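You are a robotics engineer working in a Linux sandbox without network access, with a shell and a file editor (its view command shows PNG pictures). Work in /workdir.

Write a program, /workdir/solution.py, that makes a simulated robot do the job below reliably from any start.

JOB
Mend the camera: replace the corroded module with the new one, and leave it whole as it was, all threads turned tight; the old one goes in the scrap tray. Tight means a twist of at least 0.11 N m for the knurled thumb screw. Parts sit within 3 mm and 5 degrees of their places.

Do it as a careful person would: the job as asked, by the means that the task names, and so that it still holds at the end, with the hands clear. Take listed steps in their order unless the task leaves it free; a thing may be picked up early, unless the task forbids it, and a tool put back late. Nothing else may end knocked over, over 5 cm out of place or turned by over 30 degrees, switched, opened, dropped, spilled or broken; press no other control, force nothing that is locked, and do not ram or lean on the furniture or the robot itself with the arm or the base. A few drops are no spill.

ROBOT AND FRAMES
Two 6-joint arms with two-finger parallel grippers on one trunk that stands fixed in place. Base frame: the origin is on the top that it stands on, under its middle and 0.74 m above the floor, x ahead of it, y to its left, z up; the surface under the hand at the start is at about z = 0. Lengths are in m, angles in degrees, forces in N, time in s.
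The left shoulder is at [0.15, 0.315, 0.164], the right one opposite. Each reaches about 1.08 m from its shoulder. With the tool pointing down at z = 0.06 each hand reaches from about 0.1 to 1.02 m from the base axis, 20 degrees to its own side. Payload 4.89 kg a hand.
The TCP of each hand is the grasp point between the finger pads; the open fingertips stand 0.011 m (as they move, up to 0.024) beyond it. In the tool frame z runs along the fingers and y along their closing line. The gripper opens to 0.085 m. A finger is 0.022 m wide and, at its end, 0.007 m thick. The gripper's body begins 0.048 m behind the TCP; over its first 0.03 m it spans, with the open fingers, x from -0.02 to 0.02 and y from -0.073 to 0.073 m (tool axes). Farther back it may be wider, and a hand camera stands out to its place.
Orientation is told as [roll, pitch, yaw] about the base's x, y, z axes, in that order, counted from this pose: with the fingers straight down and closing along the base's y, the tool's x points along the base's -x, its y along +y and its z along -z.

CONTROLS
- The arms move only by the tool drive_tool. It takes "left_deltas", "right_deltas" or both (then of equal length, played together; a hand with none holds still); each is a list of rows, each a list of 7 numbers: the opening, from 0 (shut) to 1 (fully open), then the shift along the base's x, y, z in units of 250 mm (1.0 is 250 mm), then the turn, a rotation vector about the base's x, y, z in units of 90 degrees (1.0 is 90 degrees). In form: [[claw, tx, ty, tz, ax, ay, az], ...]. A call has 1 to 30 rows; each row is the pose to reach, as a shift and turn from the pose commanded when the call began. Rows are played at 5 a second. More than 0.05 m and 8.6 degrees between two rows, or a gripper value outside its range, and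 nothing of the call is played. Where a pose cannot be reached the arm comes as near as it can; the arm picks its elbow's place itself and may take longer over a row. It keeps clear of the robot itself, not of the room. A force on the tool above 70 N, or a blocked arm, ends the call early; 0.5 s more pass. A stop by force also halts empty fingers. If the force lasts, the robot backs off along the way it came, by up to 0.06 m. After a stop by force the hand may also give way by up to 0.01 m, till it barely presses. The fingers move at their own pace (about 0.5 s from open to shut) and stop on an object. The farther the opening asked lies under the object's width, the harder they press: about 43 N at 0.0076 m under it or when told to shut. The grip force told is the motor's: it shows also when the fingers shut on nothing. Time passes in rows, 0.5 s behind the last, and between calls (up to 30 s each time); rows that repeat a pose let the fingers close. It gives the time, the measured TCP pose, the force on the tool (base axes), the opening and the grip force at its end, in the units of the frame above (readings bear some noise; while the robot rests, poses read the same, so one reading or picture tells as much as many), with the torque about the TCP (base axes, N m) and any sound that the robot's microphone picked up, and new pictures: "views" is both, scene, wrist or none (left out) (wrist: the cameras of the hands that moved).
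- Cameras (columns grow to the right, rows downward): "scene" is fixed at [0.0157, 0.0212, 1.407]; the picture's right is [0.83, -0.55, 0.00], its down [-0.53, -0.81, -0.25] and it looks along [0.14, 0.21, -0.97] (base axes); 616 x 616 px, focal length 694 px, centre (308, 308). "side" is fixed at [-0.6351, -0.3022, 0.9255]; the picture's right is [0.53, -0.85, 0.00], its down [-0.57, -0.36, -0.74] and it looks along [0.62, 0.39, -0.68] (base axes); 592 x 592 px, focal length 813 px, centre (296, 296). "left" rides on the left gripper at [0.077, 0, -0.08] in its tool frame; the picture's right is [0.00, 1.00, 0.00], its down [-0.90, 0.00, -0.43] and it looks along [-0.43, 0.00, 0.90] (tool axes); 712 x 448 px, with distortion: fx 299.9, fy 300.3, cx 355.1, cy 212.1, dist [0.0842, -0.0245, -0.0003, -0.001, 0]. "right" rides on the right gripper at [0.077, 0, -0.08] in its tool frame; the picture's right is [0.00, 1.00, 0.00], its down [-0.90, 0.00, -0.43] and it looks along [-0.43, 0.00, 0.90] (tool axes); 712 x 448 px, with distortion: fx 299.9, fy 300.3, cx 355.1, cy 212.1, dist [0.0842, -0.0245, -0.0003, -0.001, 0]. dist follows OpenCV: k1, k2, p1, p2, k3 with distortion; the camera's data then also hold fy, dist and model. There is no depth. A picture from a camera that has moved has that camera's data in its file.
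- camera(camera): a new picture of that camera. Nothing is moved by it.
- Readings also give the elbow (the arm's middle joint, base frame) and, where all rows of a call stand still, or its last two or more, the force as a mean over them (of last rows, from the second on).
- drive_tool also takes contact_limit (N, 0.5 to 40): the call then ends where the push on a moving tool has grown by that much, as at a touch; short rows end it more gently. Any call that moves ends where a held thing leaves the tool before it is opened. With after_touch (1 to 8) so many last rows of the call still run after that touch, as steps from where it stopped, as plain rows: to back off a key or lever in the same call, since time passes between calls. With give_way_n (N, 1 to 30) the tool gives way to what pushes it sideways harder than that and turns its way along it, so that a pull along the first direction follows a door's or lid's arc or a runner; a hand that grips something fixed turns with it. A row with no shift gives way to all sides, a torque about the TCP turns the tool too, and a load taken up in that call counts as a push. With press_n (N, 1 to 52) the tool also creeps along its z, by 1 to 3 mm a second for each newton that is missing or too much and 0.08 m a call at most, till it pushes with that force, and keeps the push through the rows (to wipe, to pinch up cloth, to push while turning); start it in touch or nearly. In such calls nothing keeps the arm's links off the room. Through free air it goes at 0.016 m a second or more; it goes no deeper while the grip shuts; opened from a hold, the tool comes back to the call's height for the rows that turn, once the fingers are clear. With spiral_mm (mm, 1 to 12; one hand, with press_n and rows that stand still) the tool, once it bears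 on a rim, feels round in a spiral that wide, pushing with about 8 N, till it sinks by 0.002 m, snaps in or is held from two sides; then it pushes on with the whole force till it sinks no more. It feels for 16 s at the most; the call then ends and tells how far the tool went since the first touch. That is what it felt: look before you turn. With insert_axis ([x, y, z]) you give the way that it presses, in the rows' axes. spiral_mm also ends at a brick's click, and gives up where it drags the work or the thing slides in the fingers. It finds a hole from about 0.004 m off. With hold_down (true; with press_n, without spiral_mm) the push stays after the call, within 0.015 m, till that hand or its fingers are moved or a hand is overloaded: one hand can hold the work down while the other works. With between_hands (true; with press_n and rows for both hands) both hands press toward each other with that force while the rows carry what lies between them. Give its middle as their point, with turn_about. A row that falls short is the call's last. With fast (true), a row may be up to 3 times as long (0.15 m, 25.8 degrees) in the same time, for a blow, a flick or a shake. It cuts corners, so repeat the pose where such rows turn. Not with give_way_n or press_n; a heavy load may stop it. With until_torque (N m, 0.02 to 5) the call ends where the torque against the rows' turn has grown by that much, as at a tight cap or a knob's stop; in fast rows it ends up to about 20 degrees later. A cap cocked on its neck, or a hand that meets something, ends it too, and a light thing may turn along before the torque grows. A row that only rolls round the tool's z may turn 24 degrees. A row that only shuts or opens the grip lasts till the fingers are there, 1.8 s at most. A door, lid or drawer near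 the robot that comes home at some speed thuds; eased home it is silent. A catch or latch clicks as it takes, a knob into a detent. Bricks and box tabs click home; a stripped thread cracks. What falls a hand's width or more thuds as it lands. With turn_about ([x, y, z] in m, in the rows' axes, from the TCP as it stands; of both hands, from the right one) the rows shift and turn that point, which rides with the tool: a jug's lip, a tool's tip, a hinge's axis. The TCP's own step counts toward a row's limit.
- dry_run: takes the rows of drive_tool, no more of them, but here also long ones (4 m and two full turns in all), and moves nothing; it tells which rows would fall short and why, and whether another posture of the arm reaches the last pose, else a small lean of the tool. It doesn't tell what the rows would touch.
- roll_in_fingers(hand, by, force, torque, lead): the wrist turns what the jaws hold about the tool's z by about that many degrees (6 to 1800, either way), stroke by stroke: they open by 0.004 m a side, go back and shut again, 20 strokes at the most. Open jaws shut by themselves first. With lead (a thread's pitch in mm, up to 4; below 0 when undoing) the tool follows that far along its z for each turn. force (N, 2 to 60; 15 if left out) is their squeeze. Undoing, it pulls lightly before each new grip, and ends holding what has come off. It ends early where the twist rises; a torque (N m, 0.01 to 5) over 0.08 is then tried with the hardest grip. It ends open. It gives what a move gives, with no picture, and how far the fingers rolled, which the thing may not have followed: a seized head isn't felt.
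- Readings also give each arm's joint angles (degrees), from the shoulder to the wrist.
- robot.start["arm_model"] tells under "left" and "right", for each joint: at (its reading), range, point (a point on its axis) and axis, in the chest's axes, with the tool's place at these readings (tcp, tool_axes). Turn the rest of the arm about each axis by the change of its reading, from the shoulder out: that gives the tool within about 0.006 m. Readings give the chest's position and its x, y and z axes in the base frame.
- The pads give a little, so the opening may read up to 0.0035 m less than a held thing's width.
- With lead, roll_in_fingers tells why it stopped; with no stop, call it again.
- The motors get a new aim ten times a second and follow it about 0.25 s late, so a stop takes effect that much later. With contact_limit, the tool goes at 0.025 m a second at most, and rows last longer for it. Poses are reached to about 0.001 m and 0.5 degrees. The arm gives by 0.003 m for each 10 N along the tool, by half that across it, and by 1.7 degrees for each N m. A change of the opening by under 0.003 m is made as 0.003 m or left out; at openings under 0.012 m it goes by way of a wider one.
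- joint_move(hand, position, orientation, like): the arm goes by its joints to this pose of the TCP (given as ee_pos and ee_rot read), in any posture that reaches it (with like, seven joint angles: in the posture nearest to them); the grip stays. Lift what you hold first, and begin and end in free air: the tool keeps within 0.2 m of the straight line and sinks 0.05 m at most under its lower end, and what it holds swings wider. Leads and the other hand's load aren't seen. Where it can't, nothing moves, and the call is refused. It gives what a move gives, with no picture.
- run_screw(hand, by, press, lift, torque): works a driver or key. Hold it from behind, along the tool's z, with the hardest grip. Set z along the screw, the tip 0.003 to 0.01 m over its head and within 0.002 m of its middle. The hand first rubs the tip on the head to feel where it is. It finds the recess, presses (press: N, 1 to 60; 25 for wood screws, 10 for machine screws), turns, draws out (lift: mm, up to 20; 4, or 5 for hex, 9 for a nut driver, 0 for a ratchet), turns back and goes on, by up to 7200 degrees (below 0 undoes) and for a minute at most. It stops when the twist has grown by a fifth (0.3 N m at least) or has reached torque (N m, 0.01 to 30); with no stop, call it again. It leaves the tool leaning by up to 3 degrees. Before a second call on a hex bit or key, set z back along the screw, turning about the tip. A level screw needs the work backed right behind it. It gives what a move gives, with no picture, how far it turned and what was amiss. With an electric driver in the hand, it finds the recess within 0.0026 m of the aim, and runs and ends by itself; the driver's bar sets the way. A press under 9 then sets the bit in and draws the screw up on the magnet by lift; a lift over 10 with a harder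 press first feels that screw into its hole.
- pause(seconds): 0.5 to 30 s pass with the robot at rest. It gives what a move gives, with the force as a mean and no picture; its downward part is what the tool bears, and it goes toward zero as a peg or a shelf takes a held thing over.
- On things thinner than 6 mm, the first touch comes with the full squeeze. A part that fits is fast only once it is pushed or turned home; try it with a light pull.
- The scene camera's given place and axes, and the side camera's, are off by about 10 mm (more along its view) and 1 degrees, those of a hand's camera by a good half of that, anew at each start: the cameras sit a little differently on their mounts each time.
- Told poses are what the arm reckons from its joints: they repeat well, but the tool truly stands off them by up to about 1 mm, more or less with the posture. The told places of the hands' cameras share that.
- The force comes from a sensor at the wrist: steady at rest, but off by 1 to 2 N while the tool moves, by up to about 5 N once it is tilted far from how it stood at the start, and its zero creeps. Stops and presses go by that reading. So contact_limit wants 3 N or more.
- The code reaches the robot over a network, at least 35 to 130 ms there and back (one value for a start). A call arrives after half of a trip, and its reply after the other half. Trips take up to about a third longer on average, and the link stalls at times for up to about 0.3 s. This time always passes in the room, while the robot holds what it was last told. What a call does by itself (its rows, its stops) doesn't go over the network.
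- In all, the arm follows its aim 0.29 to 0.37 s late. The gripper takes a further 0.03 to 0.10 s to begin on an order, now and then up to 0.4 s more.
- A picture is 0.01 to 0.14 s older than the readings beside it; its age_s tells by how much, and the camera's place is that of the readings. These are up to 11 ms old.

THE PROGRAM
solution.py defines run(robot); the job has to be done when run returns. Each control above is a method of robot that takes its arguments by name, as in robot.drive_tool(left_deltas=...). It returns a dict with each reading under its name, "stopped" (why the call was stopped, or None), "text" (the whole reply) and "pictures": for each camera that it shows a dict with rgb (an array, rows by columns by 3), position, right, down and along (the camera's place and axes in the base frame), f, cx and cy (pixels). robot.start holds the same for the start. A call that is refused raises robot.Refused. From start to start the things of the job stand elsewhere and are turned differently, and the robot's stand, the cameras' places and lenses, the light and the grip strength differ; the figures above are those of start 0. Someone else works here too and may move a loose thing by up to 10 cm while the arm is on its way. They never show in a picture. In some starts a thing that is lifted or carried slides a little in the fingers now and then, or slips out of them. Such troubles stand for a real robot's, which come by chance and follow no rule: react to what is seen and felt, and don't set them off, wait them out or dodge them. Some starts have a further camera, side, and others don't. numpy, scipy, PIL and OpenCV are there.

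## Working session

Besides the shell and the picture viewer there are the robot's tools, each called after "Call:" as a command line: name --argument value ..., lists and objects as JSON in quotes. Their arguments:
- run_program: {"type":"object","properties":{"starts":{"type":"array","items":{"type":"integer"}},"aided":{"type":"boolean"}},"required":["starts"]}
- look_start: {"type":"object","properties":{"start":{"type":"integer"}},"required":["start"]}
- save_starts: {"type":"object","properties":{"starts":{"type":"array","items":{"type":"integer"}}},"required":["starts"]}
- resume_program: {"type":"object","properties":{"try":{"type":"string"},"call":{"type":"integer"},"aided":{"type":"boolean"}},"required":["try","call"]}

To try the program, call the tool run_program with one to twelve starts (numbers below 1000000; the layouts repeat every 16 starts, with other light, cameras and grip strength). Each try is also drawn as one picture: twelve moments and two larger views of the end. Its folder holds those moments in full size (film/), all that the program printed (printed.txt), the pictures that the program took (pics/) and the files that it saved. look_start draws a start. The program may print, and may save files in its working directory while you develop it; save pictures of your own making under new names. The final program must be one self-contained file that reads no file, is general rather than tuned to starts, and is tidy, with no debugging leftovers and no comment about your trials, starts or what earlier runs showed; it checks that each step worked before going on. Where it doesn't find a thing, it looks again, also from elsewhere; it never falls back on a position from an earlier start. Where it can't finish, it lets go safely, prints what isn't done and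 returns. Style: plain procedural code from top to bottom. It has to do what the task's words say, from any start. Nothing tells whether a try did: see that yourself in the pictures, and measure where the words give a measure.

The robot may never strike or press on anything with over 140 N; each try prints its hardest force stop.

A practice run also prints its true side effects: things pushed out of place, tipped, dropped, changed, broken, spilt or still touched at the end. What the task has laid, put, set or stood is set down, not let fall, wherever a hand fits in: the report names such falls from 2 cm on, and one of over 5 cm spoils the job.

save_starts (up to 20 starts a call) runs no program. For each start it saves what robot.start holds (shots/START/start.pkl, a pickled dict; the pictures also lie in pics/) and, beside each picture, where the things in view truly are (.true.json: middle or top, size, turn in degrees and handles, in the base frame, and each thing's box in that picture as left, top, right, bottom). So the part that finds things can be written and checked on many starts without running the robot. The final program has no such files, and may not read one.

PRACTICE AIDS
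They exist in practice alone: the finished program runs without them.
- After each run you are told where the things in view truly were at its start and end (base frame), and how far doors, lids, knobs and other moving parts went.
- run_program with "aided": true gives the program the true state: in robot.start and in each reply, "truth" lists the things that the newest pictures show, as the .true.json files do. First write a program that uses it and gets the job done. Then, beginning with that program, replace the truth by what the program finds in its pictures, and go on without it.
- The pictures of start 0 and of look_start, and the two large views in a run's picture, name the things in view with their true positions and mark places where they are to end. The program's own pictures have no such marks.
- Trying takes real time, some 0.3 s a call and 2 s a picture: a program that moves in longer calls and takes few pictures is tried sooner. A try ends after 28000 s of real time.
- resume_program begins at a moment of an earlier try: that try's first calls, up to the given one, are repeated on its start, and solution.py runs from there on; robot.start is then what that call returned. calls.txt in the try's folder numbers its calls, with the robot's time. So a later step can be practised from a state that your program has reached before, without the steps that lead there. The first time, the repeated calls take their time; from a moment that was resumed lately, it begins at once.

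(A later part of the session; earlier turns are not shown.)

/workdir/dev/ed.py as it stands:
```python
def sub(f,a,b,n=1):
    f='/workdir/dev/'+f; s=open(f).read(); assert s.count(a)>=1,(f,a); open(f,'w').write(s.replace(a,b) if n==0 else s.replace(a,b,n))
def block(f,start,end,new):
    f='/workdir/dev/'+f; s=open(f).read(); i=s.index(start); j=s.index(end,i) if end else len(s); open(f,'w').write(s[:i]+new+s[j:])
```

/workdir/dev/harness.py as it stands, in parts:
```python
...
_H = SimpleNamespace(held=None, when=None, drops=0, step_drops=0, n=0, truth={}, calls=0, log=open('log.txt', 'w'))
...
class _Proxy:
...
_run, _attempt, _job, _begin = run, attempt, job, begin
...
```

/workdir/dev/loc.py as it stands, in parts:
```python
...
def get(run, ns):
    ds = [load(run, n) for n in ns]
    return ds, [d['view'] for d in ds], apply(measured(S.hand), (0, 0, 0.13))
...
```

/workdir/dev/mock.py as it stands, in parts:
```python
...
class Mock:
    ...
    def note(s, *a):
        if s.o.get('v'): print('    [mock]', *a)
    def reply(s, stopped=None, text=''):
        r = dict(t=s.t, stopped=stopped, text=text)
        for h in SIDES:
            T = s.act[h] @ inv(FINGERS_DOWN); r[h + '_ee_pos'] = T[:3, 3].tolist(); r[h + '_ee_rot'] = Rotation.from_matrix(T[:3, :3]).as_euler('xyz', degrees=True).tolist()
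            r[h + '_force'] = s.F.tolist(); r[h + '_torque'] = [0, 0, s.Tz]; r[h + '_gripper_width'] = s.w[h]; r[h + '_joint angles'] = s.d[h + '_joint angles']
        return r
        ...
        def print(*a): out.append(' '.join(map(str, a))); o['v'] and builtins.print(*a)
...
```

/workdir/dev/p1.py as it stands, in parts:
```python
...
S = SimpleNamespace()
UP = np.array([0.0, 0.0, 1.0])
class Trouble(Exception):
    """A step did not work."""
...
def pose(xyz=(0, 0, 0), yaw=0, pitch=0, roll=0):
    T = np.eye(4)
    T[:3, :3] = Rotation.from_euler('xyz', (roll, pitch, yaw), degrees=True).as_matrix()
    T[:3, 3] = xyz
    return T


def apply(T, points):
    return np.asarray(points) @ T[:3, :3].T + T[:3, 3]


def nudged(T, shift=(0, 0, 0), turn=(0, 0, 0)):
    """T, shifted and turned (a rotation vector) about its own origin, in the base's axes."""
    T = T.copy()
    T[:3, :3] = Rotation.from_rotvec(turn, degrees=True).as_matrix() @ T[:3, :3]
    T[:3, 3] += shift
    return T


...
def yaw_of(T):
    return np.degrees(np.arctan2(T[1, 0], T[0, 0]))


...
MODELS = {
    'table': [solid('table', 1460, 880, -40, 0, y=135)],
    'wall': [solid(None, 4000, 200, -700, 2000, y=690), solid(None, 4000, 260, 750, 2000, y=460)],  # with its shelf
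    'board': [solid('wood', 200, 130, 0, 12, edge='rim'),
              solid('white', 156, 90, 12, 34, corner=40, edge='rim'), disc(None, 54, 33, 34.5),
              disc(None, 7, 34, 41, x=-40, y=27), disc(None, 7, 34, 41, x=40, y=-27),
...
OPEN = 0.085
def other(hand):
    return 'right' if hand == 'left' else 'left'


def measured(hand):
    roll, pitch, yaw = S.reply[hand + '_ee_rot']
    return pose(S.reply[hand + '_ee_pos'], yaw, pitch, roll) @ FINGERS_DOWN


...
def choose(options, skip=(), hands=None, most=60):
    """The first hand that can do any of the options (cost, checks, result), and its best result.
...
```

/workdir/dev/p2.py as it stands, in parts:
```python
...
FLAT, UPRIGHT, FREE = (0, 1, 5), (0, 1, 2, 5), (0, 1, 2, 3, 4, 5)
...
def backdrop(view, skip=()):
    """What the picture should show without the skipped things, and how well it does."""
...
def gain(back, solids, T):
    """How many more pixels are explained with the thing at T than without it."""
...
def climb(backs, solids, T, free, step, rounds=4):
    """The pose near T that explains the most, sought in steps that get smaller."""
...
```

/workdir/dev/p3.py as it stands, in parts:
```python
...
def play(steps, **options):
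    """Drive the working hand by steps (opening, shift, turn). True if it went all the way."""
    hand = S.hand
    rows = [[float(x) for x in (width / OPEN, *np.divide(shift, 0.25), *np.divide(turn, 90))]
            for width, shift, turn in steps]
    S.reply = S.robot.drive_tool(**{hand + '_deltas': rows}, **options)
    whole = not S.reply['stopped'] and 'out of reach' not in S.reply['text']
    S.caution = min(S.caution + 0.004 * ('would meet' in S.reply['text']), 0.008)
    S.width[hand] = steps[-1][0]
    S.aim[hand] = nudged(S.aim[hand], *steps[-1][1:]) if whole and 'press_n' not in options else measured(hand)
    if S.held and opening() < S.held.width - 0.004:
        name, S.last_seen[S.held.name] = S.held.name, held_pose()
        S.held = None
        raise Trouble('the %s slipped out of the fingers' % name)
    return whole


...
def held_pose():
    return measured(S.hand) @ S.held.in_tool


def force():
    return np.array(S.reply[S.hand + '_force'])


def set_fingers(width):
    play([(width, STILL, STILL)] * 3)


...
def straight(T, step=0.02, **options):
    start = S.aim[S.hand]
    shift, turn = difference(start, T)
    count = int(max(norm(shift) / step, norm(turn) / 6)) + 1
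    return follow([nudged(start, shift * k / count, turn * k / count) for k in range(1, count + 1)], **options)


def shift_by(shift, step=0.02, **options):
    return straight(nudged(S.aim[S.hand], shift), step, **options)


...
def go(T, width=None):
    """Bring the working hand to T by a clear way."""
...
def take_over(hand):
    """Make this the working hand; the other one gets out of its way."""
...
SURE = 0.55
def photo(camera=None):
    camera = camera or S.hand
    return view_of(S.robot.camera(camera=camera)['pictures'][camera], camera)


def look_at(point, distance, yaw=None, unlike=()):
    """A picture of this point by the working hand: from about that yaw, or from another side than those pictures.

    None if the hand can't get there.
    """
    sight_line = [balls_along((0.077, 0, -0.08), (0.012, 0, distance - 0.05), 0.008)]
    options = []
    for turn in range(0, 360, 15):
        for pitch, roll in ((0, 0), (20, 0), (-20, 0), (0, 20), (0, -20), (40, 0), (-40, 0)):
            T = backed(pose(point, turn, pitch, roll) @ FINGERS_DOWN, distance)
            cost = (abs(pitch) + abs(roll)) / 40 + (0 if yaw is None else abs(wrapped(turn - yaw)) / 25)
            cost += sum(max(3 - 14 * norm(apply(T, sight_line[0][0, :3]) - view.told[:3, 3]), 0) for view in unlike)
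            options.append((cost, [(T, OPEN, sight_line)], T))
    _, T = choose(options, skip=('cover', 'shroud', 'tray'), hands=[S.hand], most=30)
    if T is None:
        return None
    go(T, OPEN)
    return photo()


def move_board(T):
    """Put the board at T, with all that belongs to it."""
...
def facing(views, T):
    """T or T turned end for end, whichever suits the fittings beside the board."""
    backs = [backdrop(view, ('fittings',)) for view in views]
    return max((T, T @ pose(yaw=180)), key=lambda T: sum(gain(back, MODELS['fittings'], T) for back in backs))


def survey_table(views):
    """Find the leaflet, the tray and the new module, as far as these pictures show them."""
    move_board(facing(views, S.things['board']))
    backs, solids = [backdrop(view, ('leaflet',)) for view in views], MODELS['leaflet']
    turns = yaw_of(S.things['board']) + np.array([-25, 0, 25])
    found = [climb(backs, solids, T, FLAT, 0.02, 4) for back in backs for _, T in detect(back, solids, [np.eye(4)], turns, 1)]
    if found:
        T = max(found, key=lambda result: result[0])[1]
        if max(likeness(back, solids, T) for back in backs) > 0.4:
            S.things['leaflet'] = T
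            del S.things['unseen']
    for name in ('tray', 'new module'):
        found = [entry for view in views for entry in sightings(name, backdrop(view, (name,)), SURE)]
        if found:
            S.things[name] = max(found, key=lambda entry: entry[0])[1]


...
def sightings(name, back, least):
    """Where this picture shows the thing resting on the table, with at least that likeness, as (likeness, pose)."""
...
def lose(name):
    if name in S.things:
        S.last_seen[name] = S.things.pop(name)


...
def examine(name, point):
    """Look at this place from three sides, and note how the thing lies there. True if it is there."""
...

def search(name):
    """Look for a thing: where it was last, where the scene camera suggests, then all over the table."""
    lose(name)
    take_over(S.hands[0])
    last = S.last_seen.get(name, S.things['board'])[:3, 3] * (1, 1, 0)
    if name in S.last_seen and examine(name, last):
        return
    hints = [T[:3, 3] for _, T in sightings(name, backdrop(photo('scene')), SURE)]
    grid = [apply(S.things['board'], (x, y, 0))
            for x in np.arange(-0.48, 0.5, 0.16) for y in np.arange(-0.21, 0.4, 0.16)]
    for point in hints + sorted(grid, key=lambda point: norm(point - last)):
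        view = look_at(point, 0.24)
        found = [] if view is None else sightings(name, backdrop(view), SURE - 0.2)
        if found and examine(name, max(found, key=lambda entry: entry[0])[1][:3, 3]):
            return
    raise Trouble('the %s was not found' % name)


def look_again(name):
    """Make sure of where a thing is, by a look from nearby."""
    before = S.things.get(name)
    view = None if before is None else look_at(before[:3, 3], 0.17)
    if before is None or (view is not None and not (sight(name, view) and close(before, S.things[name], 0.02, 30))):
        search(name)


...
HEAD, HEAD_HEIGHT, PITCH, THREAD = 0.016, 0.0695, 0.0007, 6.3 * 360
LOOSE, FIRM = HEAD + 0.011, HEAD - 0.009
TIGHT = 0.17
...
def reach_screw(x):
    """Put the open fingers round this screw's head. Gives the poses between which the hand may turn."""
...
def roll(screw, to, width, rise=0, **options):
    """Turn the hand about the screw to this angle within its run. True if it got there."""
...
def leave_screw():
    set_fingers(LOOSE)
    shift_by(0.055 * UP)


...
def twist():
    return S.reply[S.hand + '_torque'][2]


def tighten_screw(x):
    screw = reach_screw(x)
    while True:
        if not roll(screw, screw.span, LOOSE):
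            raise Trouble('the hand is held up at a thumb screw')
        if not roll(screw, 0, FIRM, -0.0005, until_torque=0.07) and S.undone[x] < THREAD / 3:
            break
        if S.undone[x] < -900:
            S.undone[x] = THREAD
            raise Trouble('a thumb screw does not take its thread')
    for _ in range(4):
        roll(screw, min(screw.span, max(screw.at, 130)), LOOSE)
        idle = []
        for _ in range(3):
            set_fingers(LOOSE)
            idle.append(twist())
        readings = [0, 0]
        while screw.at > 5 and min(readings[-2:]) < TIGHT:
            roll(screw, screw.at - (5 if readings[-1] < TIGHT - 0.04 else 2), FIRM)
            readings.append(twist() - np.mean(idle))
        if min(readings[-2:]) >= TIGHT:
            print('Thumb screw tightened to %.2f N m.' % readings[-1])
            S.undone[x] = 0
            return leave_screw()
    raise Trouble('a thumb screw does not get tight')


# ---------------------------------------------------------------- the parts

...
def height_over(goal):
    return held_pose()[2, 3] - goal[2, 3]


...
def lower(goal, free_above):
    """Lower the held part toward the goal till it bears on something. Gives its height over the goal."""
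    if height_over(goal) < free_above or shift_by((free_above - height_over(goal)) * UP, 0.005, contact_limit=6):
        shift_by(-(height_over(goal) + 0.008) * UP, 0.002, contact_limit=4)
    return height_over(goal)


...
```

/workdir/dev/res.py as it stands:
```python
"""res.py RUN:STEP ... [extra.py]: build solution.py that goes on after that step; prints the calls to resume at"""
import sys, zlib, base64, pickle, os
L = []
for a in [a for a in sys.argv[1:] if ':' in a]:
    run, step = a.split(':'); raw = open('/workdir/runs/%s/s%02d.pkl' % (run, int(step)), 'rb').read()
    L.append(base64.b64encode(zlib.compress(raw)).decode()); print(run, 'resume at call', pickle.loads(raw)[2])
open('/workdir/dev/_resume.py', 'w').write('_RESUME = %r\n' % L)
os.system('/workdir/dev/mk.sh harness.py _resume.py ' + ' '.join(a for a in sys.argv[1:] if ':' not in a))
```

```bash
cd /workdir; cat > /tmp/e.py <<'E'
exec(open('/workdir/dev/ed.py').read())
sub('p3.py','''    S.aim[hand] = nudged(S.aim[hand], *steps[-1][1:]) if whole and 'press_n' not in options else measured(hand)
''','''    _, shift, turn = steps[-1]
    if whole:
        S.aim[hand] = nudged(S.aim[hand], shift, turn)
    elif 'changed' in S.reply['text'] and norm(shift) > 0:  # after a touch, the aim stays on the line of the rows
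        share = np.clip((measured(hand) - S.aim[hand])[:3, 3] @ shift / norm(shift) ** 2, 0, 1)
        S.aim[hand] = nudged(S.aim[hand], share * shift, share * turn)
    else:
        S.aim[hand] = measured(hand)
''')
block('p3.py','def survey_table(views):','    for name in (\'tray\', \'new module\'):','''def survey_table(views):
    """Find the leaflet behind the board, the tray and the new module, as far as these pictures show them."""
    move_board(facing(views, S.things['board']))
    backs, solids = [backdrop(view, ('leaflet',)) for view in views], MODELS['leaflet']
    starts = [S.things['board'] @ pose((x, y, 0), turn)
              for x in (-0.15, 0, 0.15) for y in (0.25, 0.35) for turn in (-20, 0, 20)]
    best, T = max((climb(backs, solids, T, FLAT, 0.04, 5) for T in starts), key=lambda result: result[0])
    beside = [T @ pose(apply(pose(yaw=turn), (0.02, 0, 0))) for turn in range(0, 360, 90)]
    if best > 5000 and all(sum(gain(back, solids, T) for back in backs) < best - 300 for T in beside):
        S.things['leaflet'] = T
        del S.things['unseen']
''')
E
python3 /tmp/e.py; grep -h -m3 "force on the tool changed" runs/017_start1/printed.txt runs/014_start5/printed.txt runs/011_start1/printed.txt| cut -c100-500 | head -3; grep -h -m1 "torque grew" runs/0[01]*/printed.txt | cut -c80-400 | head -2; grep -n "changed" dev/mock.py | cut -c1-200
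```

```text
 0.8] Tz 0.34 w 0.014 stopped in row 10 (right hand): the force on the tool changed by as much as was asked; the commanded pose now lies on the row's line, as far along as the tool got
0.7] Tz 0.37 w 0.014 stopped in row 4 (right hand): the force on the tool changed by as much as was asked; the commanded pose now lies on the row's line, as far along as the tool got
1.0] Tz 0.02 w 0.0299 stopped in row 6 (right hand): the force on the tool changed by as much as was asked; the commanded pose now lies on the row's line, as far along as the tool got
mmanded pose is now the measured one
```

```bash
cd /workdir; cat > /tmp/e.py <<'E'
exec(open('/workdir/dev/ed.py').read())
sub('p3.py','''    elif 'changed' in S.reply['text'] and norm(shift) > 0:  # after a touch, the aim stays on the line of the rows
''','''    elif "on the row's line" in S.reply['text'] and norm(shift) > 0:
''')
sub('p3.py','''    """A picture of this point by the working hand: from about that yaw, or from another side than those pictures.

    None if the hand can't get there.
    """''','''    """A picture of this point, from another side than those pictures. None if no hand can get there.

    With a yaw, it is taken by the working hand from about that side.
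    """''')
sub('p3.py','''    _, T = choose(options, skip=('cover', 'shroud', 'tray'), hands=[S.hand], most=30)
    if T is None:
        return None
    go(T, OPEN)
''','''    hand, T = choose(options, ('cover', 'shroud', 'tray'), [S.hand] + [other(S.hand)] * (yaw is None), 30)
    if T is None:
        return None
    if hand != S.hand:
        take_over(hand)
        return look_at(point, distance, yaw, unlike)
    go(T, OPEN)
''')
block('p3.py','def search(name):','def look_again','''def search(name):
    """Look for a thing: where it was last, where the scene camera suggests, then all over the table."""
    lose(name)
    last = S.last_seen.get(name, S.things['board'])[:3, 3] * (1, 1, 0)
    if name in S.last_seen and examine(name, last):
        return
    hints = [T[:3, 3] for _, T in sightings(name, backdrop(photo('scene')), SURE)]
    grid = [apply(S.things['board'], (x, y, 0))
            for x in np.arange(-0.48, 0.5, 0.16) for y in np.arange(-0.21, 0.4, 0.16)]
    for point in hints + sorted(grid, key=lambda point: norm(point - last)):
        view = look_at(point, 0.24)
        found = [] if view is None else sightings(name, backdrop(view), SURE - 0.2)
        like, T = max(found, key=lambda entry: entry[0], default=(0, None))
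        if found and examine(name, T[:3, 3]):
            return
        if like > SURE + 0.2:
            return note(name, T)
    raise Trouble('the %s was not found' % name)


''')
block('p3.py','def tighten_screw(x):','# ---------------------------------------------------------------- the parts','''def twist_home(screw):
    """Turn a screw on in small steps till it is tight. False if it turns easily."""
    roll(screw, min(screw.span, max(screw.at, 130)), LOOSE)
    idle = []
    for _ in range(3):
        set_fingers(LOOSE)
        idle.append(twist())
    readings = [0, 0]
    while screw.at > 5 and (len(readings) < 14 or np.mean(readings[-4:]) > 0.04):
        roll(screw, screw.at - (5 if readings[-1] < TIGHT - 0.04 else 2), FIRM)
        readings.append(twist() - np.mean(idle))
        if min(readings[-2:]) >= TIGHT:
            print('Thumb screw tightened to %.2f N m.' % readings[-1])
            return True
    return False


def tighten_screw(x):
    screw = reach_screw(x)
    for _ in range(60):
        if not roll(screw, screw.span, LOOSE):
            raise Trouble('the hand is held up at a thumb screw')
        if not roll(screw, 0, FIRM, -0.0005, until_torque=0.07) and S.undone[x] < THREAD / 3 and twist_home(screw):
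            S.undone[x] = 0
            return leave_screw()
        if S.undone[x] < -900:
            break
    S.undone[x] = THREAD
    raise Trouble('a thumb screw does not take its thread')


''')
E
python3 /tmp/e.py; cat dev/mock.py | cut -c1-260
```

```text
"""A kinematic stand-in for the robot, to try the program's logic offline.  mock.py START.. [slip=K] [move=K] [seed=N] [-v]"""
import sys, pickle, json, time, traceback
SRC = ''.join(open('/workdir/dev/p%d.py' % k).read() for k in (1, 2, 3))
exec(SRC)
np.set_printoptions(precision=3, suppress=True, linewidth=200)
RGB = {'table': (85, 105, 128), 'wood': (190, 150, 90), 'white': (190, 188, 180), 'dark': (42, 42, 40), 'metal': (160, 160, 160), 'green': (20, 75, 35), 'red': (160, 45, 45), 'rust': (110, 70, 35), 'any': (170, 165, 150), 'hollow': (16, 16, 15), None: (120, 12
def layout(s):
    d = pickle.load(open('/workdir/shots/%d/start.pkl' % s, 'rb')); T = {}
    for c in d['pictures']:
        for t in json.load(open('/workdir/shots/%d/pics/000_%s.true.json' % (s, c)))['things']: T[t['name']] = t
    T.setdefault('leaflet', dict(centre=[-0.31, -0.02, 0], yaw=105))
    return d, T
class Refused(Exception): pass
class Mock:
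    Refused = Refused
    def __init__(s, n, o):
        d, T = layout(n); s.d, s.o, s.rng = d, o, np.random.default_rng(o.get('seed', 0) + n)
        flat = lambda t, z=0: pose((*t.get('centre', t.get('top'))[:2], z), t['yaw'])
        B = flat(T['dome cover']); s.B = B
        if (inv(B) @ flat(T['leaflet']))[1, 3] < 0: B = s.B = B @ pose(yaw=180)
        s.W = {k: B for k in ('table', 'board', 'fittings', 'wall')}
        s.W.update({k: B @ pose((0, 0, z)) for k, z in SEATS.items()})
        s.W.update({'tray': flat(T['scrap']), 'leaflet': flat(T['leaflet']), 'new module': flat(T['new module'], 0.015) @ pose(pitch=90), 'stand': np.eye(4)})
        if o.get('flip'): s.W['new module'] = s.W['new module'] @ pose(yaw=90)
        s.cmd = {h: pose(d[h + '_ee_pos'], *d[h + '_ee_rot'][::-1]) @ FINGERS_DOWN for h in SIDES}
        s.act = dict(s.cmd); s.w = {h: OPEN for h in SIDES}; s.held = None; s.und = {x: 0.0 for x in SCREWS}
        s.t = 0; s.calls = 0; s.F = np.zeros(3); s.Tz = 0; s.screw = None; s.picks = 0; s.warn = {}; s.plug = True; s.carried = 0; s.looks = 0
        s.start = dict(d); s.start['pictures'] = {c: d['pictures'][c] for c in d['pictures'] if c in ('scene', 'side')}
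    def note(s, *a):
        if s.o.get('v'): print('    [mock]', *a)
    def reply(s, stopped=None, text=''):
        r = dict(t=s.t, stopped=stopped, text=text)
        for h in SIDES:
            T = s.act[h] @ inv(FINGERS_DOWN); r[h + '_ee_pos'] = T[:3, 3].tolist(); r[h + '_ee_rot'] = Rotation.from_matrix(T[:3, :3]).as_euler('xyz', degrees=True).tolist()
            r[h + '_force'] = s.F.tolist(); r[h + '_torque'] = [0, 0, s.Tz]; r[h + '_gripper_width'] = s.w[h]; r[h + '_joint angles'] = s.d[h + '_joint angles']
        return r
    def floor(s, name, T):
        p = (inv(s.B) @ T)[:3, 3]; low = corners_of(name, T)[:, 2].min() - T[2, 3]
        if np.hypot(*p[:2]) < 0.004 and T[2, 2] > 0.99:
            if name in MODULES and abs(wrapped(yaw_of(T) - yaw_of(s.B), 180)) > 8: return SEATS[name] + 0.008
            return SEATS[name]
        if abs(p[0]) < 0.1 and abs(p[1]) < 0.065: return 0.066 - low
        q = (inv(s.W['tray']) @ T)[:3, 3]
        for k in ('cover', 'shroud', 'ring', 'new module', 'old module'):
            if k != name and norm((s.W[k] - T)[:2, 3]) < 0.03: return corners_of(k, s.W[k])[:, 2].max() - low
        return (0.004 if abs(q[0]) < 0.05 and abs(q[1]) < 0.035 else 0.025 if abs(q[0]) < 0.08 and abs(q[1]) < 0.065 else 0) - low
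    def rest(s, name):
        T = s.W[name]; fall = T[2, 3] - s.floor(name, T); s.W[name] = nudged(T, -fall * UP)
        if fall > 0.02: s.warn['fall ' + name] = round(fall, 3)
    def spot(s, name, T, r):
        for _ in range(300):
            a = s.rng.uniform(0, 6.28); N = nudged(T, np.array([np.cos(a), np.sin(a), 0]) * s.rng.uniform(0.2, 1) * r * (1 + _ / 50), UP * s.rng.uniform(-1, 1) * s.o.get('turn', 0))
            N[2, 3] -= corners_of(name, N)[:, 2].min()
            P = corners_of(name, N) * (1, 1, 0) + 0.004 * UP
            if s.dist(np.c_[P, np.zeros(len(P))], (name, 'table')).min() > 0.012 and abs((inv(s.B) @ N)[1, 3] - 0.1) < 0.36: return N
        return T
    def dist(s, balls, skip):
        keep = S.things; S.things = {k: v for k, v in s.W.items() if k not in skip}; s.names = list(S.things)
        h = S.hand; room = surroundings(h); S.things = keep
        return distances(room, balls) + room.berths[:, None]
    def fingers(s, h, w):
        T = s.act[h]
        if s.held and s.held[2] == h:
            if w > s.w[h]: name = s.held[0]; s.held = None; s.rest(name); s.note('released', name, (inv(s.B) @ s.W[name])[:3, 3])
            else: return
        s.screw = None
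        if w < 0.016 and close(s.W['cover'], s.B @ pose((0, 0, 0.034)), 0.002, 181):
            for x in SCREWS:
                if norm(apply(s.B, (x, 0, 0.073)) - T[:3, 3]) < 0.007: s.screw, s.w[h] = x, 0.0165; return
        for name in SEATS:
            if norm((s.W[name] - T)[:3, 3]) < 0.06:
                for g in GRIPS[name]:
                    if w < g.width <= s.w[h] + 0.001 and close(s.W[name] @ g.tool, T, 0.006, 12):
                        s.w[h] = g.width; s.held = (name, inv(T) @ s.W[name], h); s.picks += 1; s.carried = 0; s.note('gripped', name); return
        s.w[h] = w
    def drive_tool(s, contact_limit=None, until_torque=None, press_n=None, spiral_mm=None, insert_axis=None, **k):
        (key, rows), = k.items(); h = key.split('_')[0]; T0, last = s.cmd[h], np.zeros(7); s.calls += 1; s.t += 0.6
        if not 1 <= len(rows) <= 30: raise Refused('rows %d' % len(rows))
        for r in np.array(rows):
            step = (Rotation.from_rotvec(r[4:] * 90, degrees=True) * Rotation.from_rotvec(last[4:] * 90, degrees=True).inv()).as_rotvec(degrees=True)
            if not 0 <= r[0] <= 1 or norm(r[1:4] - last[1:4]) * 0.25 > 0.05 or norm(step) > (24 if norm(np.cross(step, T0[:3, 2])) < 0.5 else 8.6): raise Refused('row too long %s %s' % (r, last))
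            last = r
        if s.o.get('move') == s.calls or s.o.get('moves') and s.rng.uniform() < s.o['moves'] / 1000:
            loose = [n for n in ('tray', 'new module', 'cover', 'shroud', 'ring') if s.W[n][2, 3] < 0.022 and not (s.held and s.held[0] == n) and norm((s.W[n] - s.act[h])[:3, 3]) > 0.09
                     and not (n == 'tray' and norm((s.W[n] - s.W['old module'])[:2, 3]) < 0.06)]
            if loose: n = s.rng.choice(loose); s.W[n] = s.spot(n, s.W[n], 0.1); s.warn['moved %s %d' % (n, s.calls)] = 1; s.note('MOVED', n)
        if press_n:
            s.t += 12; name = s.held[0]; p = (inv(s.B) @ s.W[name])[:3, 3]
            return s.reply('spiral')
        for r in np.array(rows):
            s.t += 0.2; T = nudged(T0, r[1:4] * 0.25, r[4:] * 90); j = inverse(h, T)
            if j is None: s.warn['unreachable'] = s.calls; return s.reply(None, 'out of reach')
            s.fingers(h, r[0] * OPEN); before = s.act[h]; s.cmd[h] = s.act[h] = T; s.F = np.zeros(3); s.Tz = 0
            if s.screw is not None:
                x = s.screw; s.und[x] = min(s.und[x] + difference(before, T)[1][2], 6.2 * 360); s.Tz = max(-s.und[x], 0) * 0.07 / 30
                if s.und[x] < 6.1 * 360 and T[2, 3] > 0.0775 and contact_limit: return s.reply('touch')
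                if until_torque and s.Tz > until_torque: return s.reply('torque')
            if s.held and s.held[2] == h:
                name = s.held[0]; P = T @ s.held[1]; z = s.floor(name, P); over = z - P[2, 3]
                fast = (name in MODULES and abs(s.W[name][2, 3] - 0.045) < 1e-4 and abs(z - 0.045) < 1e-4 and over > -0.005) or (name == 'cover' and max(6.1 * 360 - u for u in s.und.values()) > 1 and s.W[name][2, 3] > 0.033)
                if over > 0 or fast:
                    s.act[h] = nudged(T, over * UP); s.F = over * 3300 * UP; P = s.act[h] @ s.held[1]
                s.carried += norm((P - s.W[name])[:3, 3]); s.W[name] = P
                if contact_limit and abs(s.F[2]) > contact_limit: s.cmd[h] = nudged(s.act[h], -0.0005 * UP * np.sign(s.F[2])); s.F = np.sign(s.F) * 1.5; return s.reply('touch')
                if abs(s.F[2]) > 70: s.warn['force'] = s.calls; s.cmd[h] = s.act[h]; return s.reply('force')
                if s.o.get('slip') == s.picks and s.carried > s.o.get('after', 150) / 1000 and not s.warn.get('slipped'):
                    s.warn['slipped'] = name; s.held = None; s.w[h] = r[0] * OPEN
                    R = resting(name, P, P[:3, 3] * (1, 1, 0), [0])[0] if name not in MODULES else pose(P[:3, 3], s.rng.uniform(0, 360)) @ RESTS[name][s.rng.integers(3)]
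                    s.W[name] = s.spot(name, R, 0.04); s.note('SLIPPED', name)
                if s.o.get('slide') == s.picks and s.carried > 0.1 and not s.warn.get('slid'):
                    s.warn['slid'] = name; s.held = (name, pose((s.rng.choice([-1, 1]) * 0.006, 0, 0.003)) @ s.held[1], h)
            if not s.held and contact_limit and 0.06 < s.w[h] < 0.07 and close(s.W['cover'], s.B @ pose((0, 0, 0.034)), 0.004, 181) and apply(T, (0, 0, fingertips(s.w[h])))[2] < 0.0415: s.cmd[h] = s.act[h] = before; return s.reply('touch')
            balls = np.vstack(arm_balls(h, j, s.w[h])[3:])
            g = s.dist(balls, [s.held[0]] if s.held else []).min(1)
            for n, v in zip(s.names, g):
                if v < -0.0025 and not (n == 'cover' and s.w[h] < 0.04):
                    if contact_limit: s.cmd[h] = s.act[h] = before; return s.reply('touch')
                    s.warn['hit ' + n] = (s.calls, round(v, 3))
        return s.reply()
    def camera(s, camera):
        s.calls += 1; s.looks += 1; s.t += 0.1; p = dict(s.d['pictures'][camera]); p.pop('dist', None)
        if camera in SIDES:
            C = s.act[camera] @ np.array([[0, -0.9024, -0.431, 0.077], [1, 0, 0, 0], [0, -0.431, 0.9024, -0.08], [0, 0, 0, 1]])
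            p.update(position=C[:3, 3], right=C[:3, 0], down=C[:3, 1], along=C[:3, 2])
        told = np.eye(4); told[:3] = np.c_[p['right'], p['down'], p['along'], p['position']]
        H, Wd = p['rgb'].shape[:2]; K = np.array([[2 * p['f'], 0, 2 * p['cx'] + 0.5], [0, 2 * p.get('fy', p['f']), 2 * p['cy'] + 0.5], [0, 0, 1]])
        v = SimpleNamespace(camera='x', told=told @ pose((0.004, -0.006, 0.005), 0.5, 0.4, -0.3), K=K, blank=np.zeros((2 * H, 2 * Wd), bool))
        im = np.full((2 * H, 2 * Wd, 3), 150, np.uint8)
        for n in sorted([k for k in s.W if k != 'wall'], key=lambda n: 1 if s.held and s.held[0] == n else 0.001 if n in ('leaflet', 'stand') else corners_of(n, s.W[n])[:, 2].max() - 0.02 * (n in MODULES)):
            sh, box = paint(v, MODELS[n], s.W[n], 0); m = sh >= 0
            im[box][m] = np.array([RGB[x.colour] if n != 'ring' else [(16, 62, 28), (22, 80, 38), (25, 35, 40), (25, 35, 40)][k] for k, x in enumerate(MODELS[n])] + [(70, 88, 108)], np.uint8)[sh[m]]
            if n == 'ring' and apply(inv(s.W[n]), eye(v)[:3, 3])[2] > 0.01:
                for a in range(0, 360, 30):
                    sh, box = paint(v, [disc('any', 4, 9.6, 10.5, x=13, frame=pose(yaw=a))], s.W[n], 0); im[box][sh >= 0] = (120, 90, 130)
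        p['rgb'] = cv2.resize(im, (Wd, H), interpolation=cv2.INTER_AREA)
        if s.o.get('save'): cv2.imwrite('/tmp/mock%03d.png' % s.looks, p['rgb'][..., ::-1])
        return dict(pictures={camera: p})
if __name__ == '__main__':
    o = {a.split('=')[0]: int(a.split('=')[1]) for a in sys.argv[1:] if '=' in a}; o['v'] = '-v' in sys.argv
    import builtins
    for n in [int(a) for a in sys.argv[1:] if a.isdigit()]:
        out = []
        def print(*a): out.append(' '.join(map(str, a))); o['v'] and builtins.print(*a)
        plans = []
        if '_plan' not in globals(): _plan = plan
        def plan(*a):
            r = _plan(*a); plans.append('%s:%s%d' % (a[0][:3], r[0][0], r[1].lean) + ('e' if r[1].width == 0.042 else '')); return r
        if '_locate' not in globals(): _locate = locate
        def locate(name, *a):
            r = _locate(name, *a); d = difference(m.W[name], r[1] if r[1] is not None else np.eye(4))
            o['v'] and builtins.print('    LOCATE', name, '%.2f' % r[0], 'err', d[0] * 1000, d[1], 'true', (inv(m.B) @ m.W[name])[:3, 3]); return r
        if '_check_hold' not in globals(): _check_hold = check_hold
        def check_hold(view, finely):
            a = difference(m.W[S.held.name], held_pose()); _check_hold(view, finely); d = difference(m.W[S.held.name], held_pose())
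            o['v'] and builtins.print('    HOLD', S.held.name, finely, 'err', a[0] * 1000, a[1], '->', d[0] * 1000, d[1])
        if '_fitted' not in globals(): _fitted = fitted
        def fitted(name, *a):
            r = _fitted(name, *a); d = difference(m.W[name], r[1])
            o['v'] and builtins.print('    FIT', name, '%.2f' % r[0], 'err', d[0] * 1000, d[1], 'pic', m.looks); return r
        vars(S).clear(); m = Mock(n, o); t = time.time()
        try: run(m)
        except Exception: out.append('CRASH ' + ' '.join(traceback.format_exc()[-400:].split()))
        ok = all(close(m.W[k], m.B @ pose((0, 0, SEATS[k])), 0.004, 181) for k in SEATS if k != 'old module') and norm((m.W['tray'] - m.W['old module'])[:2, 3]) < 0.04 and max(m.und.values()) < -50 and not m.held
        builtins.print(n, 'OK' if ok else 'FAIL', 't=%d calls=%d looks=%d cpu=%d' % (m.t, m.calls, m.looks, time.time() - t), ' '.join(p for p in plans if p[-2:] not in ('l0', 'r0') or p[4] != S.hands[0][0]), m.warn or '', *[l for l in out if not l.startswith(
```

```bash
cd /workdir; cat > /tmp/e.py <<'E'
exec(open('/workdir/dev/ed.py').read())
sub('p3.py','''        take_over(hand)
        return look_at(point, distance, yaw, unlike)
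''','''        take_over(hand)
''')
sub('mock.py',"r = dict(t=s.t, stopped=stopped, text=text)","r = dict(t=s.t, stopped=stopped, text=text + \"on the row's line\" * (stopped == 'touch'))")
E
python3 /tmp/e.py; cat > dev/x2.py <<'E'
def put_in_seat(goal):
    aim, idle = S.aim[S.hand], force()
    B = S.things['board']; lower(goal, 0.015); z = S.aim[S.hand][2, 3] + 0.003; H = {}
    steps = (-2.1, -1.4, -0.7, 0, 0.7, 1.4, 2.1)
    for y in steps:
        row = []
        for x in steps:
            T = nudged(aim, B[:3, :3] @ (x / 1000, y / 1000, 0)); T[2, 3] = z
            shift_by((z - S.aim[S.hand][2, 3]) * UP); straight(T)
            shift_by(-0.01 * UP, 0.002, contact_limit=8)
            p = apply(inv(B), held_pose()[:3, 3]) * 1000
            H[x, y] = height_over(goal); row.append('%4.1f,%4.1f:%3.1f' % (p[0], p[1], H[x, y] * 1000))
        _b.print('  '.join(row))
    w = np.array([max(np.median(list(H.values())) - h - 0.0003, 0) for h in H.values()]); c = (np.array(list(H)) * w[:, None]).sum(0) / max(w.sum(), 1e-9)
    _b.print('centre', c, 'lean', np.degrees(np.arccos(-aim[2, 2])), 'yaw vs board', yaw_of(aim) - yaw_of(B))
    T = nudged(aim, B[:3, :3] @ (*c / 1000, 0)); T[2, 3] = z
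    shift_by((z - S.aim[S.hand][2, 3]) * UP); straight(T); shift_by(-0.01 * UP, 0.002, contact_limit=8)
    for k in range(14):
        f = force() - idle
        shift_by(-f * (-1, -1, 0) * 0.0001 - 0.0012 * UP)
        _b.print('%4.1f' % (height_over(goal) * 1000), np.round(B[:3, :3].T @ (force() - idle), 1), 'snap' in S.reply['text'])
        if 'snap' in S.reply['text']: break
    raise SystemExit
def run(robot):
    _H.rng = np.random.default_rng(1)
    try: _run(_Proxy(robot))
    except SystemExit: pass
E
python3 dev/res.py 021_start37:9 021_start41:9 021_start36:9 x2.py
```

```text
1817 ../solution.py
021_start37 resume at call 150
021_start41 resume at call 160
021_start36 resume at call 146
```

Call:
resume_program --try "021_start37" --call 150 --aided true

```text
start 37: the program ran to its end; ended at 604 s after 191 calls; force stops 0; side effects: dc module is still touched; picture: runs/022_start37/film.png
truly, at the start (base frame, m): infrared lamp ring middle [0.26, -0.305, 0.053], turned -45.0 degrees; lens shroud middle [0.26, -0.305, 0.046], turned -45.0 degrees; dome cover middle [0.26, -0.305, 0.062], turned -45.0 degrees; new module middle [0.151, -0.5, 0.015], turned -62.0 degrees; knurled thumb screw middle [0.216, -0.262, 0.043], turned -45.0 degrees; knurled thumb screw middle [0.304, -0.349, 0.043], turned -45.0 degrees; corroded module middle [0.26, -0.305, 0.045], turned -45.0 degrees; scrap top [0.506, -0.405, 0.004], turned -111.0 degrees; leaflet middle [0.468, -0.042, 0.133], turned -44.0 degrees; scrap tray middle [0.506, -0.405, 0.013], turned -111.0 degrees
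truly, at the end (base frame, m): infrared lamp ring middle [0.442, -0.269, 0.005], turned 45.0 degrees; lens shroud middle [0.402, -0.209, 0.018], turned -135.0 degrees; dome cover middle [0.282, -0.129, 0.028], turned -45.0 degrees; new module middle [0.26, -0.306, 0.045], turned -45.0 degrees; knurled thumb screw middle [0.239, -0.085, 0.015], turned 89.0 degrees; knurled thumb screw middle [0.327, -0.172, 0.015], turned 99.0 degrees; corroded module middle [0.507, -0.406, 0.025], turned -45.0 degrees; scrap top [0.506, -0.405, 0.004], turned -111.0 degrees; scrap tray middle [0.506, -0.405, 0.013], turned -111.0 degrees; leaflet middle [0.468, -0.042, 0.133], turned -44.0 degrees
-2.1,-1.9:6.1  -0.9,-2.3:6.0  -0.7,-2.2:5.9   0.8,-2.3:6.0   0.6,-2.1:5.9   2.1,-2.1:5.8   2.2,-2.1:6.0
-2.0,-1.3:5.8  -1.2,-1.2:5.8  -0.7,-1.6:6.0   0.2,-1.0:5.8   1.2,-1.6:6.0   1.7,-1.4:5.8   2.5,-1.4:5.7
-1.8,-0.7:5.8  -0.6, 0.8:5.4   0.0, 0.7:4.9   0.9,-0.7:5.9   1.0, 0.5:5.1   1.8,-0.4:5.7   2.1,-1.2:5.7
-1.4, 0.7:5.1  -0.7, 0.8:4.6   0.2, 0.7:4.5   0.6, 0.7:4.9   1.1, 0.4:5.2   1.7,-0.3:5.7   2.8, 0.4:5.7
-1.0, 0.2:4.9  -0.7, 0.4:4.7   0.1, 0.5:4.5   0.7, 0.3:4.9   1.0, 0.4:5.1   1.9, 0.9:5.7   2.1, 0.9:5.5
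-1.2, 1.6:4.8  -1.0, 0.3:4.9  -0.1, 0.5:4.8   0.3, 0.5:4.9   1.1, 0.3:5.2   1.7, 1.5:5.4   2.5, 0.9:5.3
-1.5, 1.6:4.9  -1.0, 1.5:4.5   0.3, 1.5:4.6   0.2, 1.5:4.4   1.3, 1.4:5.2   1.5, 1.5:5.2   2.2, 1.8:5.2
centre [-0.89523666  1.12248021] lean 6.950201841699868 yaw vs board -90.05240570449446
 4.6 [1.9 0.6 3.2] False
 4.6 [-1.2 -0.8  7.2] False
 4.6 [-3.3  1.1  9.5] False
 4.5 [-0.  -1.6 12.2] False
 4.1 [-1.4 -0.1 15.1] False
 3.0 [-0.5 -1.8 15.7] False
 3.0 [-2.2 -0.2 18.3] False
 0.6 [-1.1 -0.6 16.3] False
-0.8 [ 3.4 -3.  14.7] True
```

```bash
cd /workdir; tail -3 solution.py; ls runs | tail -2
```

```text
    _H.rng = np.random.default_rng(1)
    try: _run(_Proxy(robot))
    except SystemExit: pass
021_start47
022_start37
```

Call:
resume_program --try "021_start41" --call 160 --aided true

```text
start 41: the program ran to its end; ended at 654 s after 193 calls; force stops 0; side effects: dc module is still touched; picture: runs/023_start41/film.png
truly, at the start (base frame, m): infrared lamp ring middle [0.225, -0.27, 0.053], turned -45.0 degrees; lens shroud middle [0.225, -0.27, 0.046], turned -45.0 degrees; dome cover middle [0.225, -0.27, 0.062], turned -45.0 degrees; new module middle [0.331, -0.218, 0.015], turned -75.0 degrees; knurled thumb screw middle [0.181, -0.226, 0.043], turned -45.0 degrees; knurled thumb screw middle [0.269, -0.314, 0.043], turned -45.0 degrees; corroded module middle [0.225, -0.27, 0.045], turned -45.0 degrees; scrap top [0.462, -0.384, 0.004], turned 38.0 degrees; leaflet middle [0.398, -0.024, 0.133], turned -49.0 degrees; scrap tray middle [0.462, -0.384, 0.013], turned 38.0 degrees
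truly, at the end (base frame, m): infrared lamp ring middle [-0.014, -0.167, 0.005], turned 45.0 degrees; lens shroud middle [0.307, -0.507, 0.018], turned -135.0 degrees; dome cover middle [0.166, -0.067, 0.028], turned 0.0 degrees; new module middle [0.226, -0.269, 0.045], turned 135.0 degrees; knurled thumb screw middle [0.104, -0.067, 0.015], turned 174.0 degrees; knurled thumb screw middle [0.228, -0.067, 0.015], turned 145.0 degrees; corroded module middle [0.461, -0.383, 0.025], turned -45.0 degrees; scrap top [0.462, -0.384, 0.004], turned 38.0 degrees; scrap tray middle [0.462, -0.384, 0.013], turned 38.0 degrees; leaflet middle [0.398, -0.024, 0.133], turned -49.0 degrees
-1.7,-2.1:6.2  -2.0,-2.1:6.3  -0.7,-1.3:6.0   0.4,-1.1:5.5   1.1,-1.2:5.7   1.6,-1.3:6.0   2.2,-1.9:5.9
-2.3,-1.1:6.2  -1.0,-1.3:5.8  -0.5,-1.1:5.9  -0.2,-0.9:5.8   0.9,-1.3:5.8   1.4,-1.1:5.8   2.6,-1.6:6.0
-1.8,-0.8:6.0  -1.8,-0.8:6.2  -0.6,-1.1:5.7   0.3,-1.3:5.7   1.2,-1.2:5.9   1.9,-0.8:6.1   1.9,-0.6:6.0
-2.7, 0.1:6.0  -0.7, 0.1:5.7  -0.6,-0.1:5.7   0.4,-0.2:5.5   0.7, 0.0:5.4   1.6,-0.1:6.0   2.3, 0.3:6.0
-2.2, 1.3:5.9  -1.1, 0.1:5.7  -0.3,-0.1:5.7   0.6, 0.1:5.7   0.7,-0.0:5.5   1.5,-0.1:6.0   2.4, 0.5:6.1
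-1.8, 1.1:6.1  -0.8, 0.5:5.4  -0.6, 0.5:5.5   0.0, 0.6:5.4   1.1, 0.4:5.5   1.6, 0.9:5.7   2.5, 1.3:5.9
-1.8, 2.2:5.9  -1.6, 2.3:5.9  -0.9, 0.8:5.9  -0.1, 0.8:5.0   0.7, 1.2:5.3   1.7, 1.1:5.4   1.8, 2.6:5.7
centre [0.18958204 1.78204493] lean 7.000174372610588 yaw vs board 89.9923633166826
 5.4 [ 1.6 -3.9  4.6] False
 5.4 [-0.2 -2.9  7.2] False
 5.0 [-0.7 -3.5  9.7] False
 4.9 [-1.1 -4.7 12.8] False
 4.8 [-1.4 -1.8 15.2] False
 4.7 [-0.6 -4.7 18.7] False
 4.7 [-2.5 -3.7 21.8] False
 4.6 [-0.9 -2.5 23.4] False
 4.1 [-1.5 -3.  26. ] False
 3.9 [ 1.  -1.7 18.1] False
 2.4 [-2.8 -0.6 29.6] False
 0.1 [-1.9 -0.1 25.8] True
```

Call:
resume_program --try "021_start36" --call 146 --aided true

```text
start 36: the program ran to its end; ended at 764 s after 251 calls; force stops 0; side effects: dc module is still touched; picture: runs/024_start36/film.png
truly, at the start (base frame, m): infrared lamp ring middle [0.225, -0.27, 0.053], turned -45.0 degrees; lens shroud middle [0.225, -0.27, 0.046], turned -45.0 degrees; dome cover middle [0.225, -0.27, 0.062], turned -45.0 degrees; new module middle [0.356, -0.221, 0.015], turned 115.0 degrees; knurled thumb screw middle [0.181, -0.226, 0.043], turned -45.0 degrees; knurled thumb screw middle [0.269, -0.314, 0.043], turned -45.0 degrees; corroded module middle [0.225, -0.27, 0.045], turned -45.0 degrees; scrap top [0.462, -0.394, 0.004], turned -26.0 degrees; leaflet middle [0.469, -0.037, 0.133], turned -50.0 degrees; scrap tray middle [0.462, -0.394, 0.013], turned -26.0 degrees
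truly, at the end (base frame, m): infrared lamp ring middle [0.204, 0.02, 0.005], turned -90.0 degrees; lens shroud middle [0.304, -0.52, 0.018], turned -135.0 degrees; dome cover middle [0.204, -0.08, 0.028], turned 0.0 degrees; new module middle [0.228, -0.269, 0.051], turned -135.0 degrees; knurled thumb screw middle [0.142, -0.08, 0.015], turned 179.0 degrees; knurled thumb screw middle [0.266, -0.08, 0.015], turned 144.0 degrees; corroded module middle [0.463, -0.393, 0.025], turned -105.0 degrees; scrap top [0.462, -0.394, 0.004], turned -26.0 degrees; scrap tray middle [0.462, -0.394, 0.013], turned -26.0 degrees; leaflet middle [0.469, -0.037, 0.133], turned -50.0 degrees
Mishap: the new module slipped out of the fingers
-1.9,-1.7:6.0  -1.2,-1.9:6.1   0.2,-1.3:5.9   0.3,-1.2:5.8   0.2,-1.8:6.3   1.7,-1.1:5.7   2.7,-1.3:5.7
-1.6,-0.7:5.8  -1.7,-0.7:5.6   0.0,-0.9:5.8   0.3,-0.6:5.9   0.1,-0.5:5.9   0.3,-0.9:5.7   2.6,-0.4:5.6
-1.6,-0.1:5.7  -1.4, 0.0:5.7  -0.1,-0.2:5.6   0.4, 0.2:5.7   0.2, 0.1:5.7   0.4,-0.5:5.7   2.6,-0.2:5.5
-2.0, 0.5:5.7   0.2, 0.7:5.7   0.0, 0.7:5.6   0.1, 1.0:5.6   0.2, 0.9:5.6   1.8, 0.4:5.7   1.9, 0.3:5.7
-1.5, 1.0:5.4  -1.6, 1.3:5.6  -0.0, 1.5:5.5  -0.0, 1.3:5.4   0.7, 1.7:5.4   1.7, 1.5:5.5   2.6, 1.1:5.5
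-1.9, 2.2:5.4  -1.8, 2.1:5.3  -0.7, 1.9:5.3   0.1, 1.5:5.3   0.4, 2.3:5.5   1.1, 1.9:5.3   2.2, 1.4:5.5
-1.9, 2.3:5.4  -1.9, 2.6:5.4  -0.8, 2.9:5.2   0.3, 2.2:5.3   0.3, 2.7:5.1   1.0, 2.9:5.4   2.3, 2.5:5.2
centre [0.69892869 2.09928579] lean 14.100096067037116 yaw vs board 90.02197042620932
 5.1 [-0.6 -1.9  4.2] False
 5.1 [0.1 0.1 6.6] False
 5.1 [-0.1 -0.4  9.6] False
 5.1 [-0.8 -2.6 15.7] False
 5.1 [-1.2 -3.6 19.4] False
 5.1 [-1.6 -4.5 23.2] False
 5.1 [-1.1 -2.3 26. ] False
 5.1 [-2.  -2.7 30.3] False
 5.0 [-3.  -3.4 34.7] False
 4.9 [-2.2 -1.6 37.8] False
 4.7 [-2.  -2.3 40.5] False
 3.8 [ 0.6 -3.2 40.4] False
 2.8 [-0.1  0.9 40.4] False
 1.7 [-0.4 -0.1 40. ] False
```

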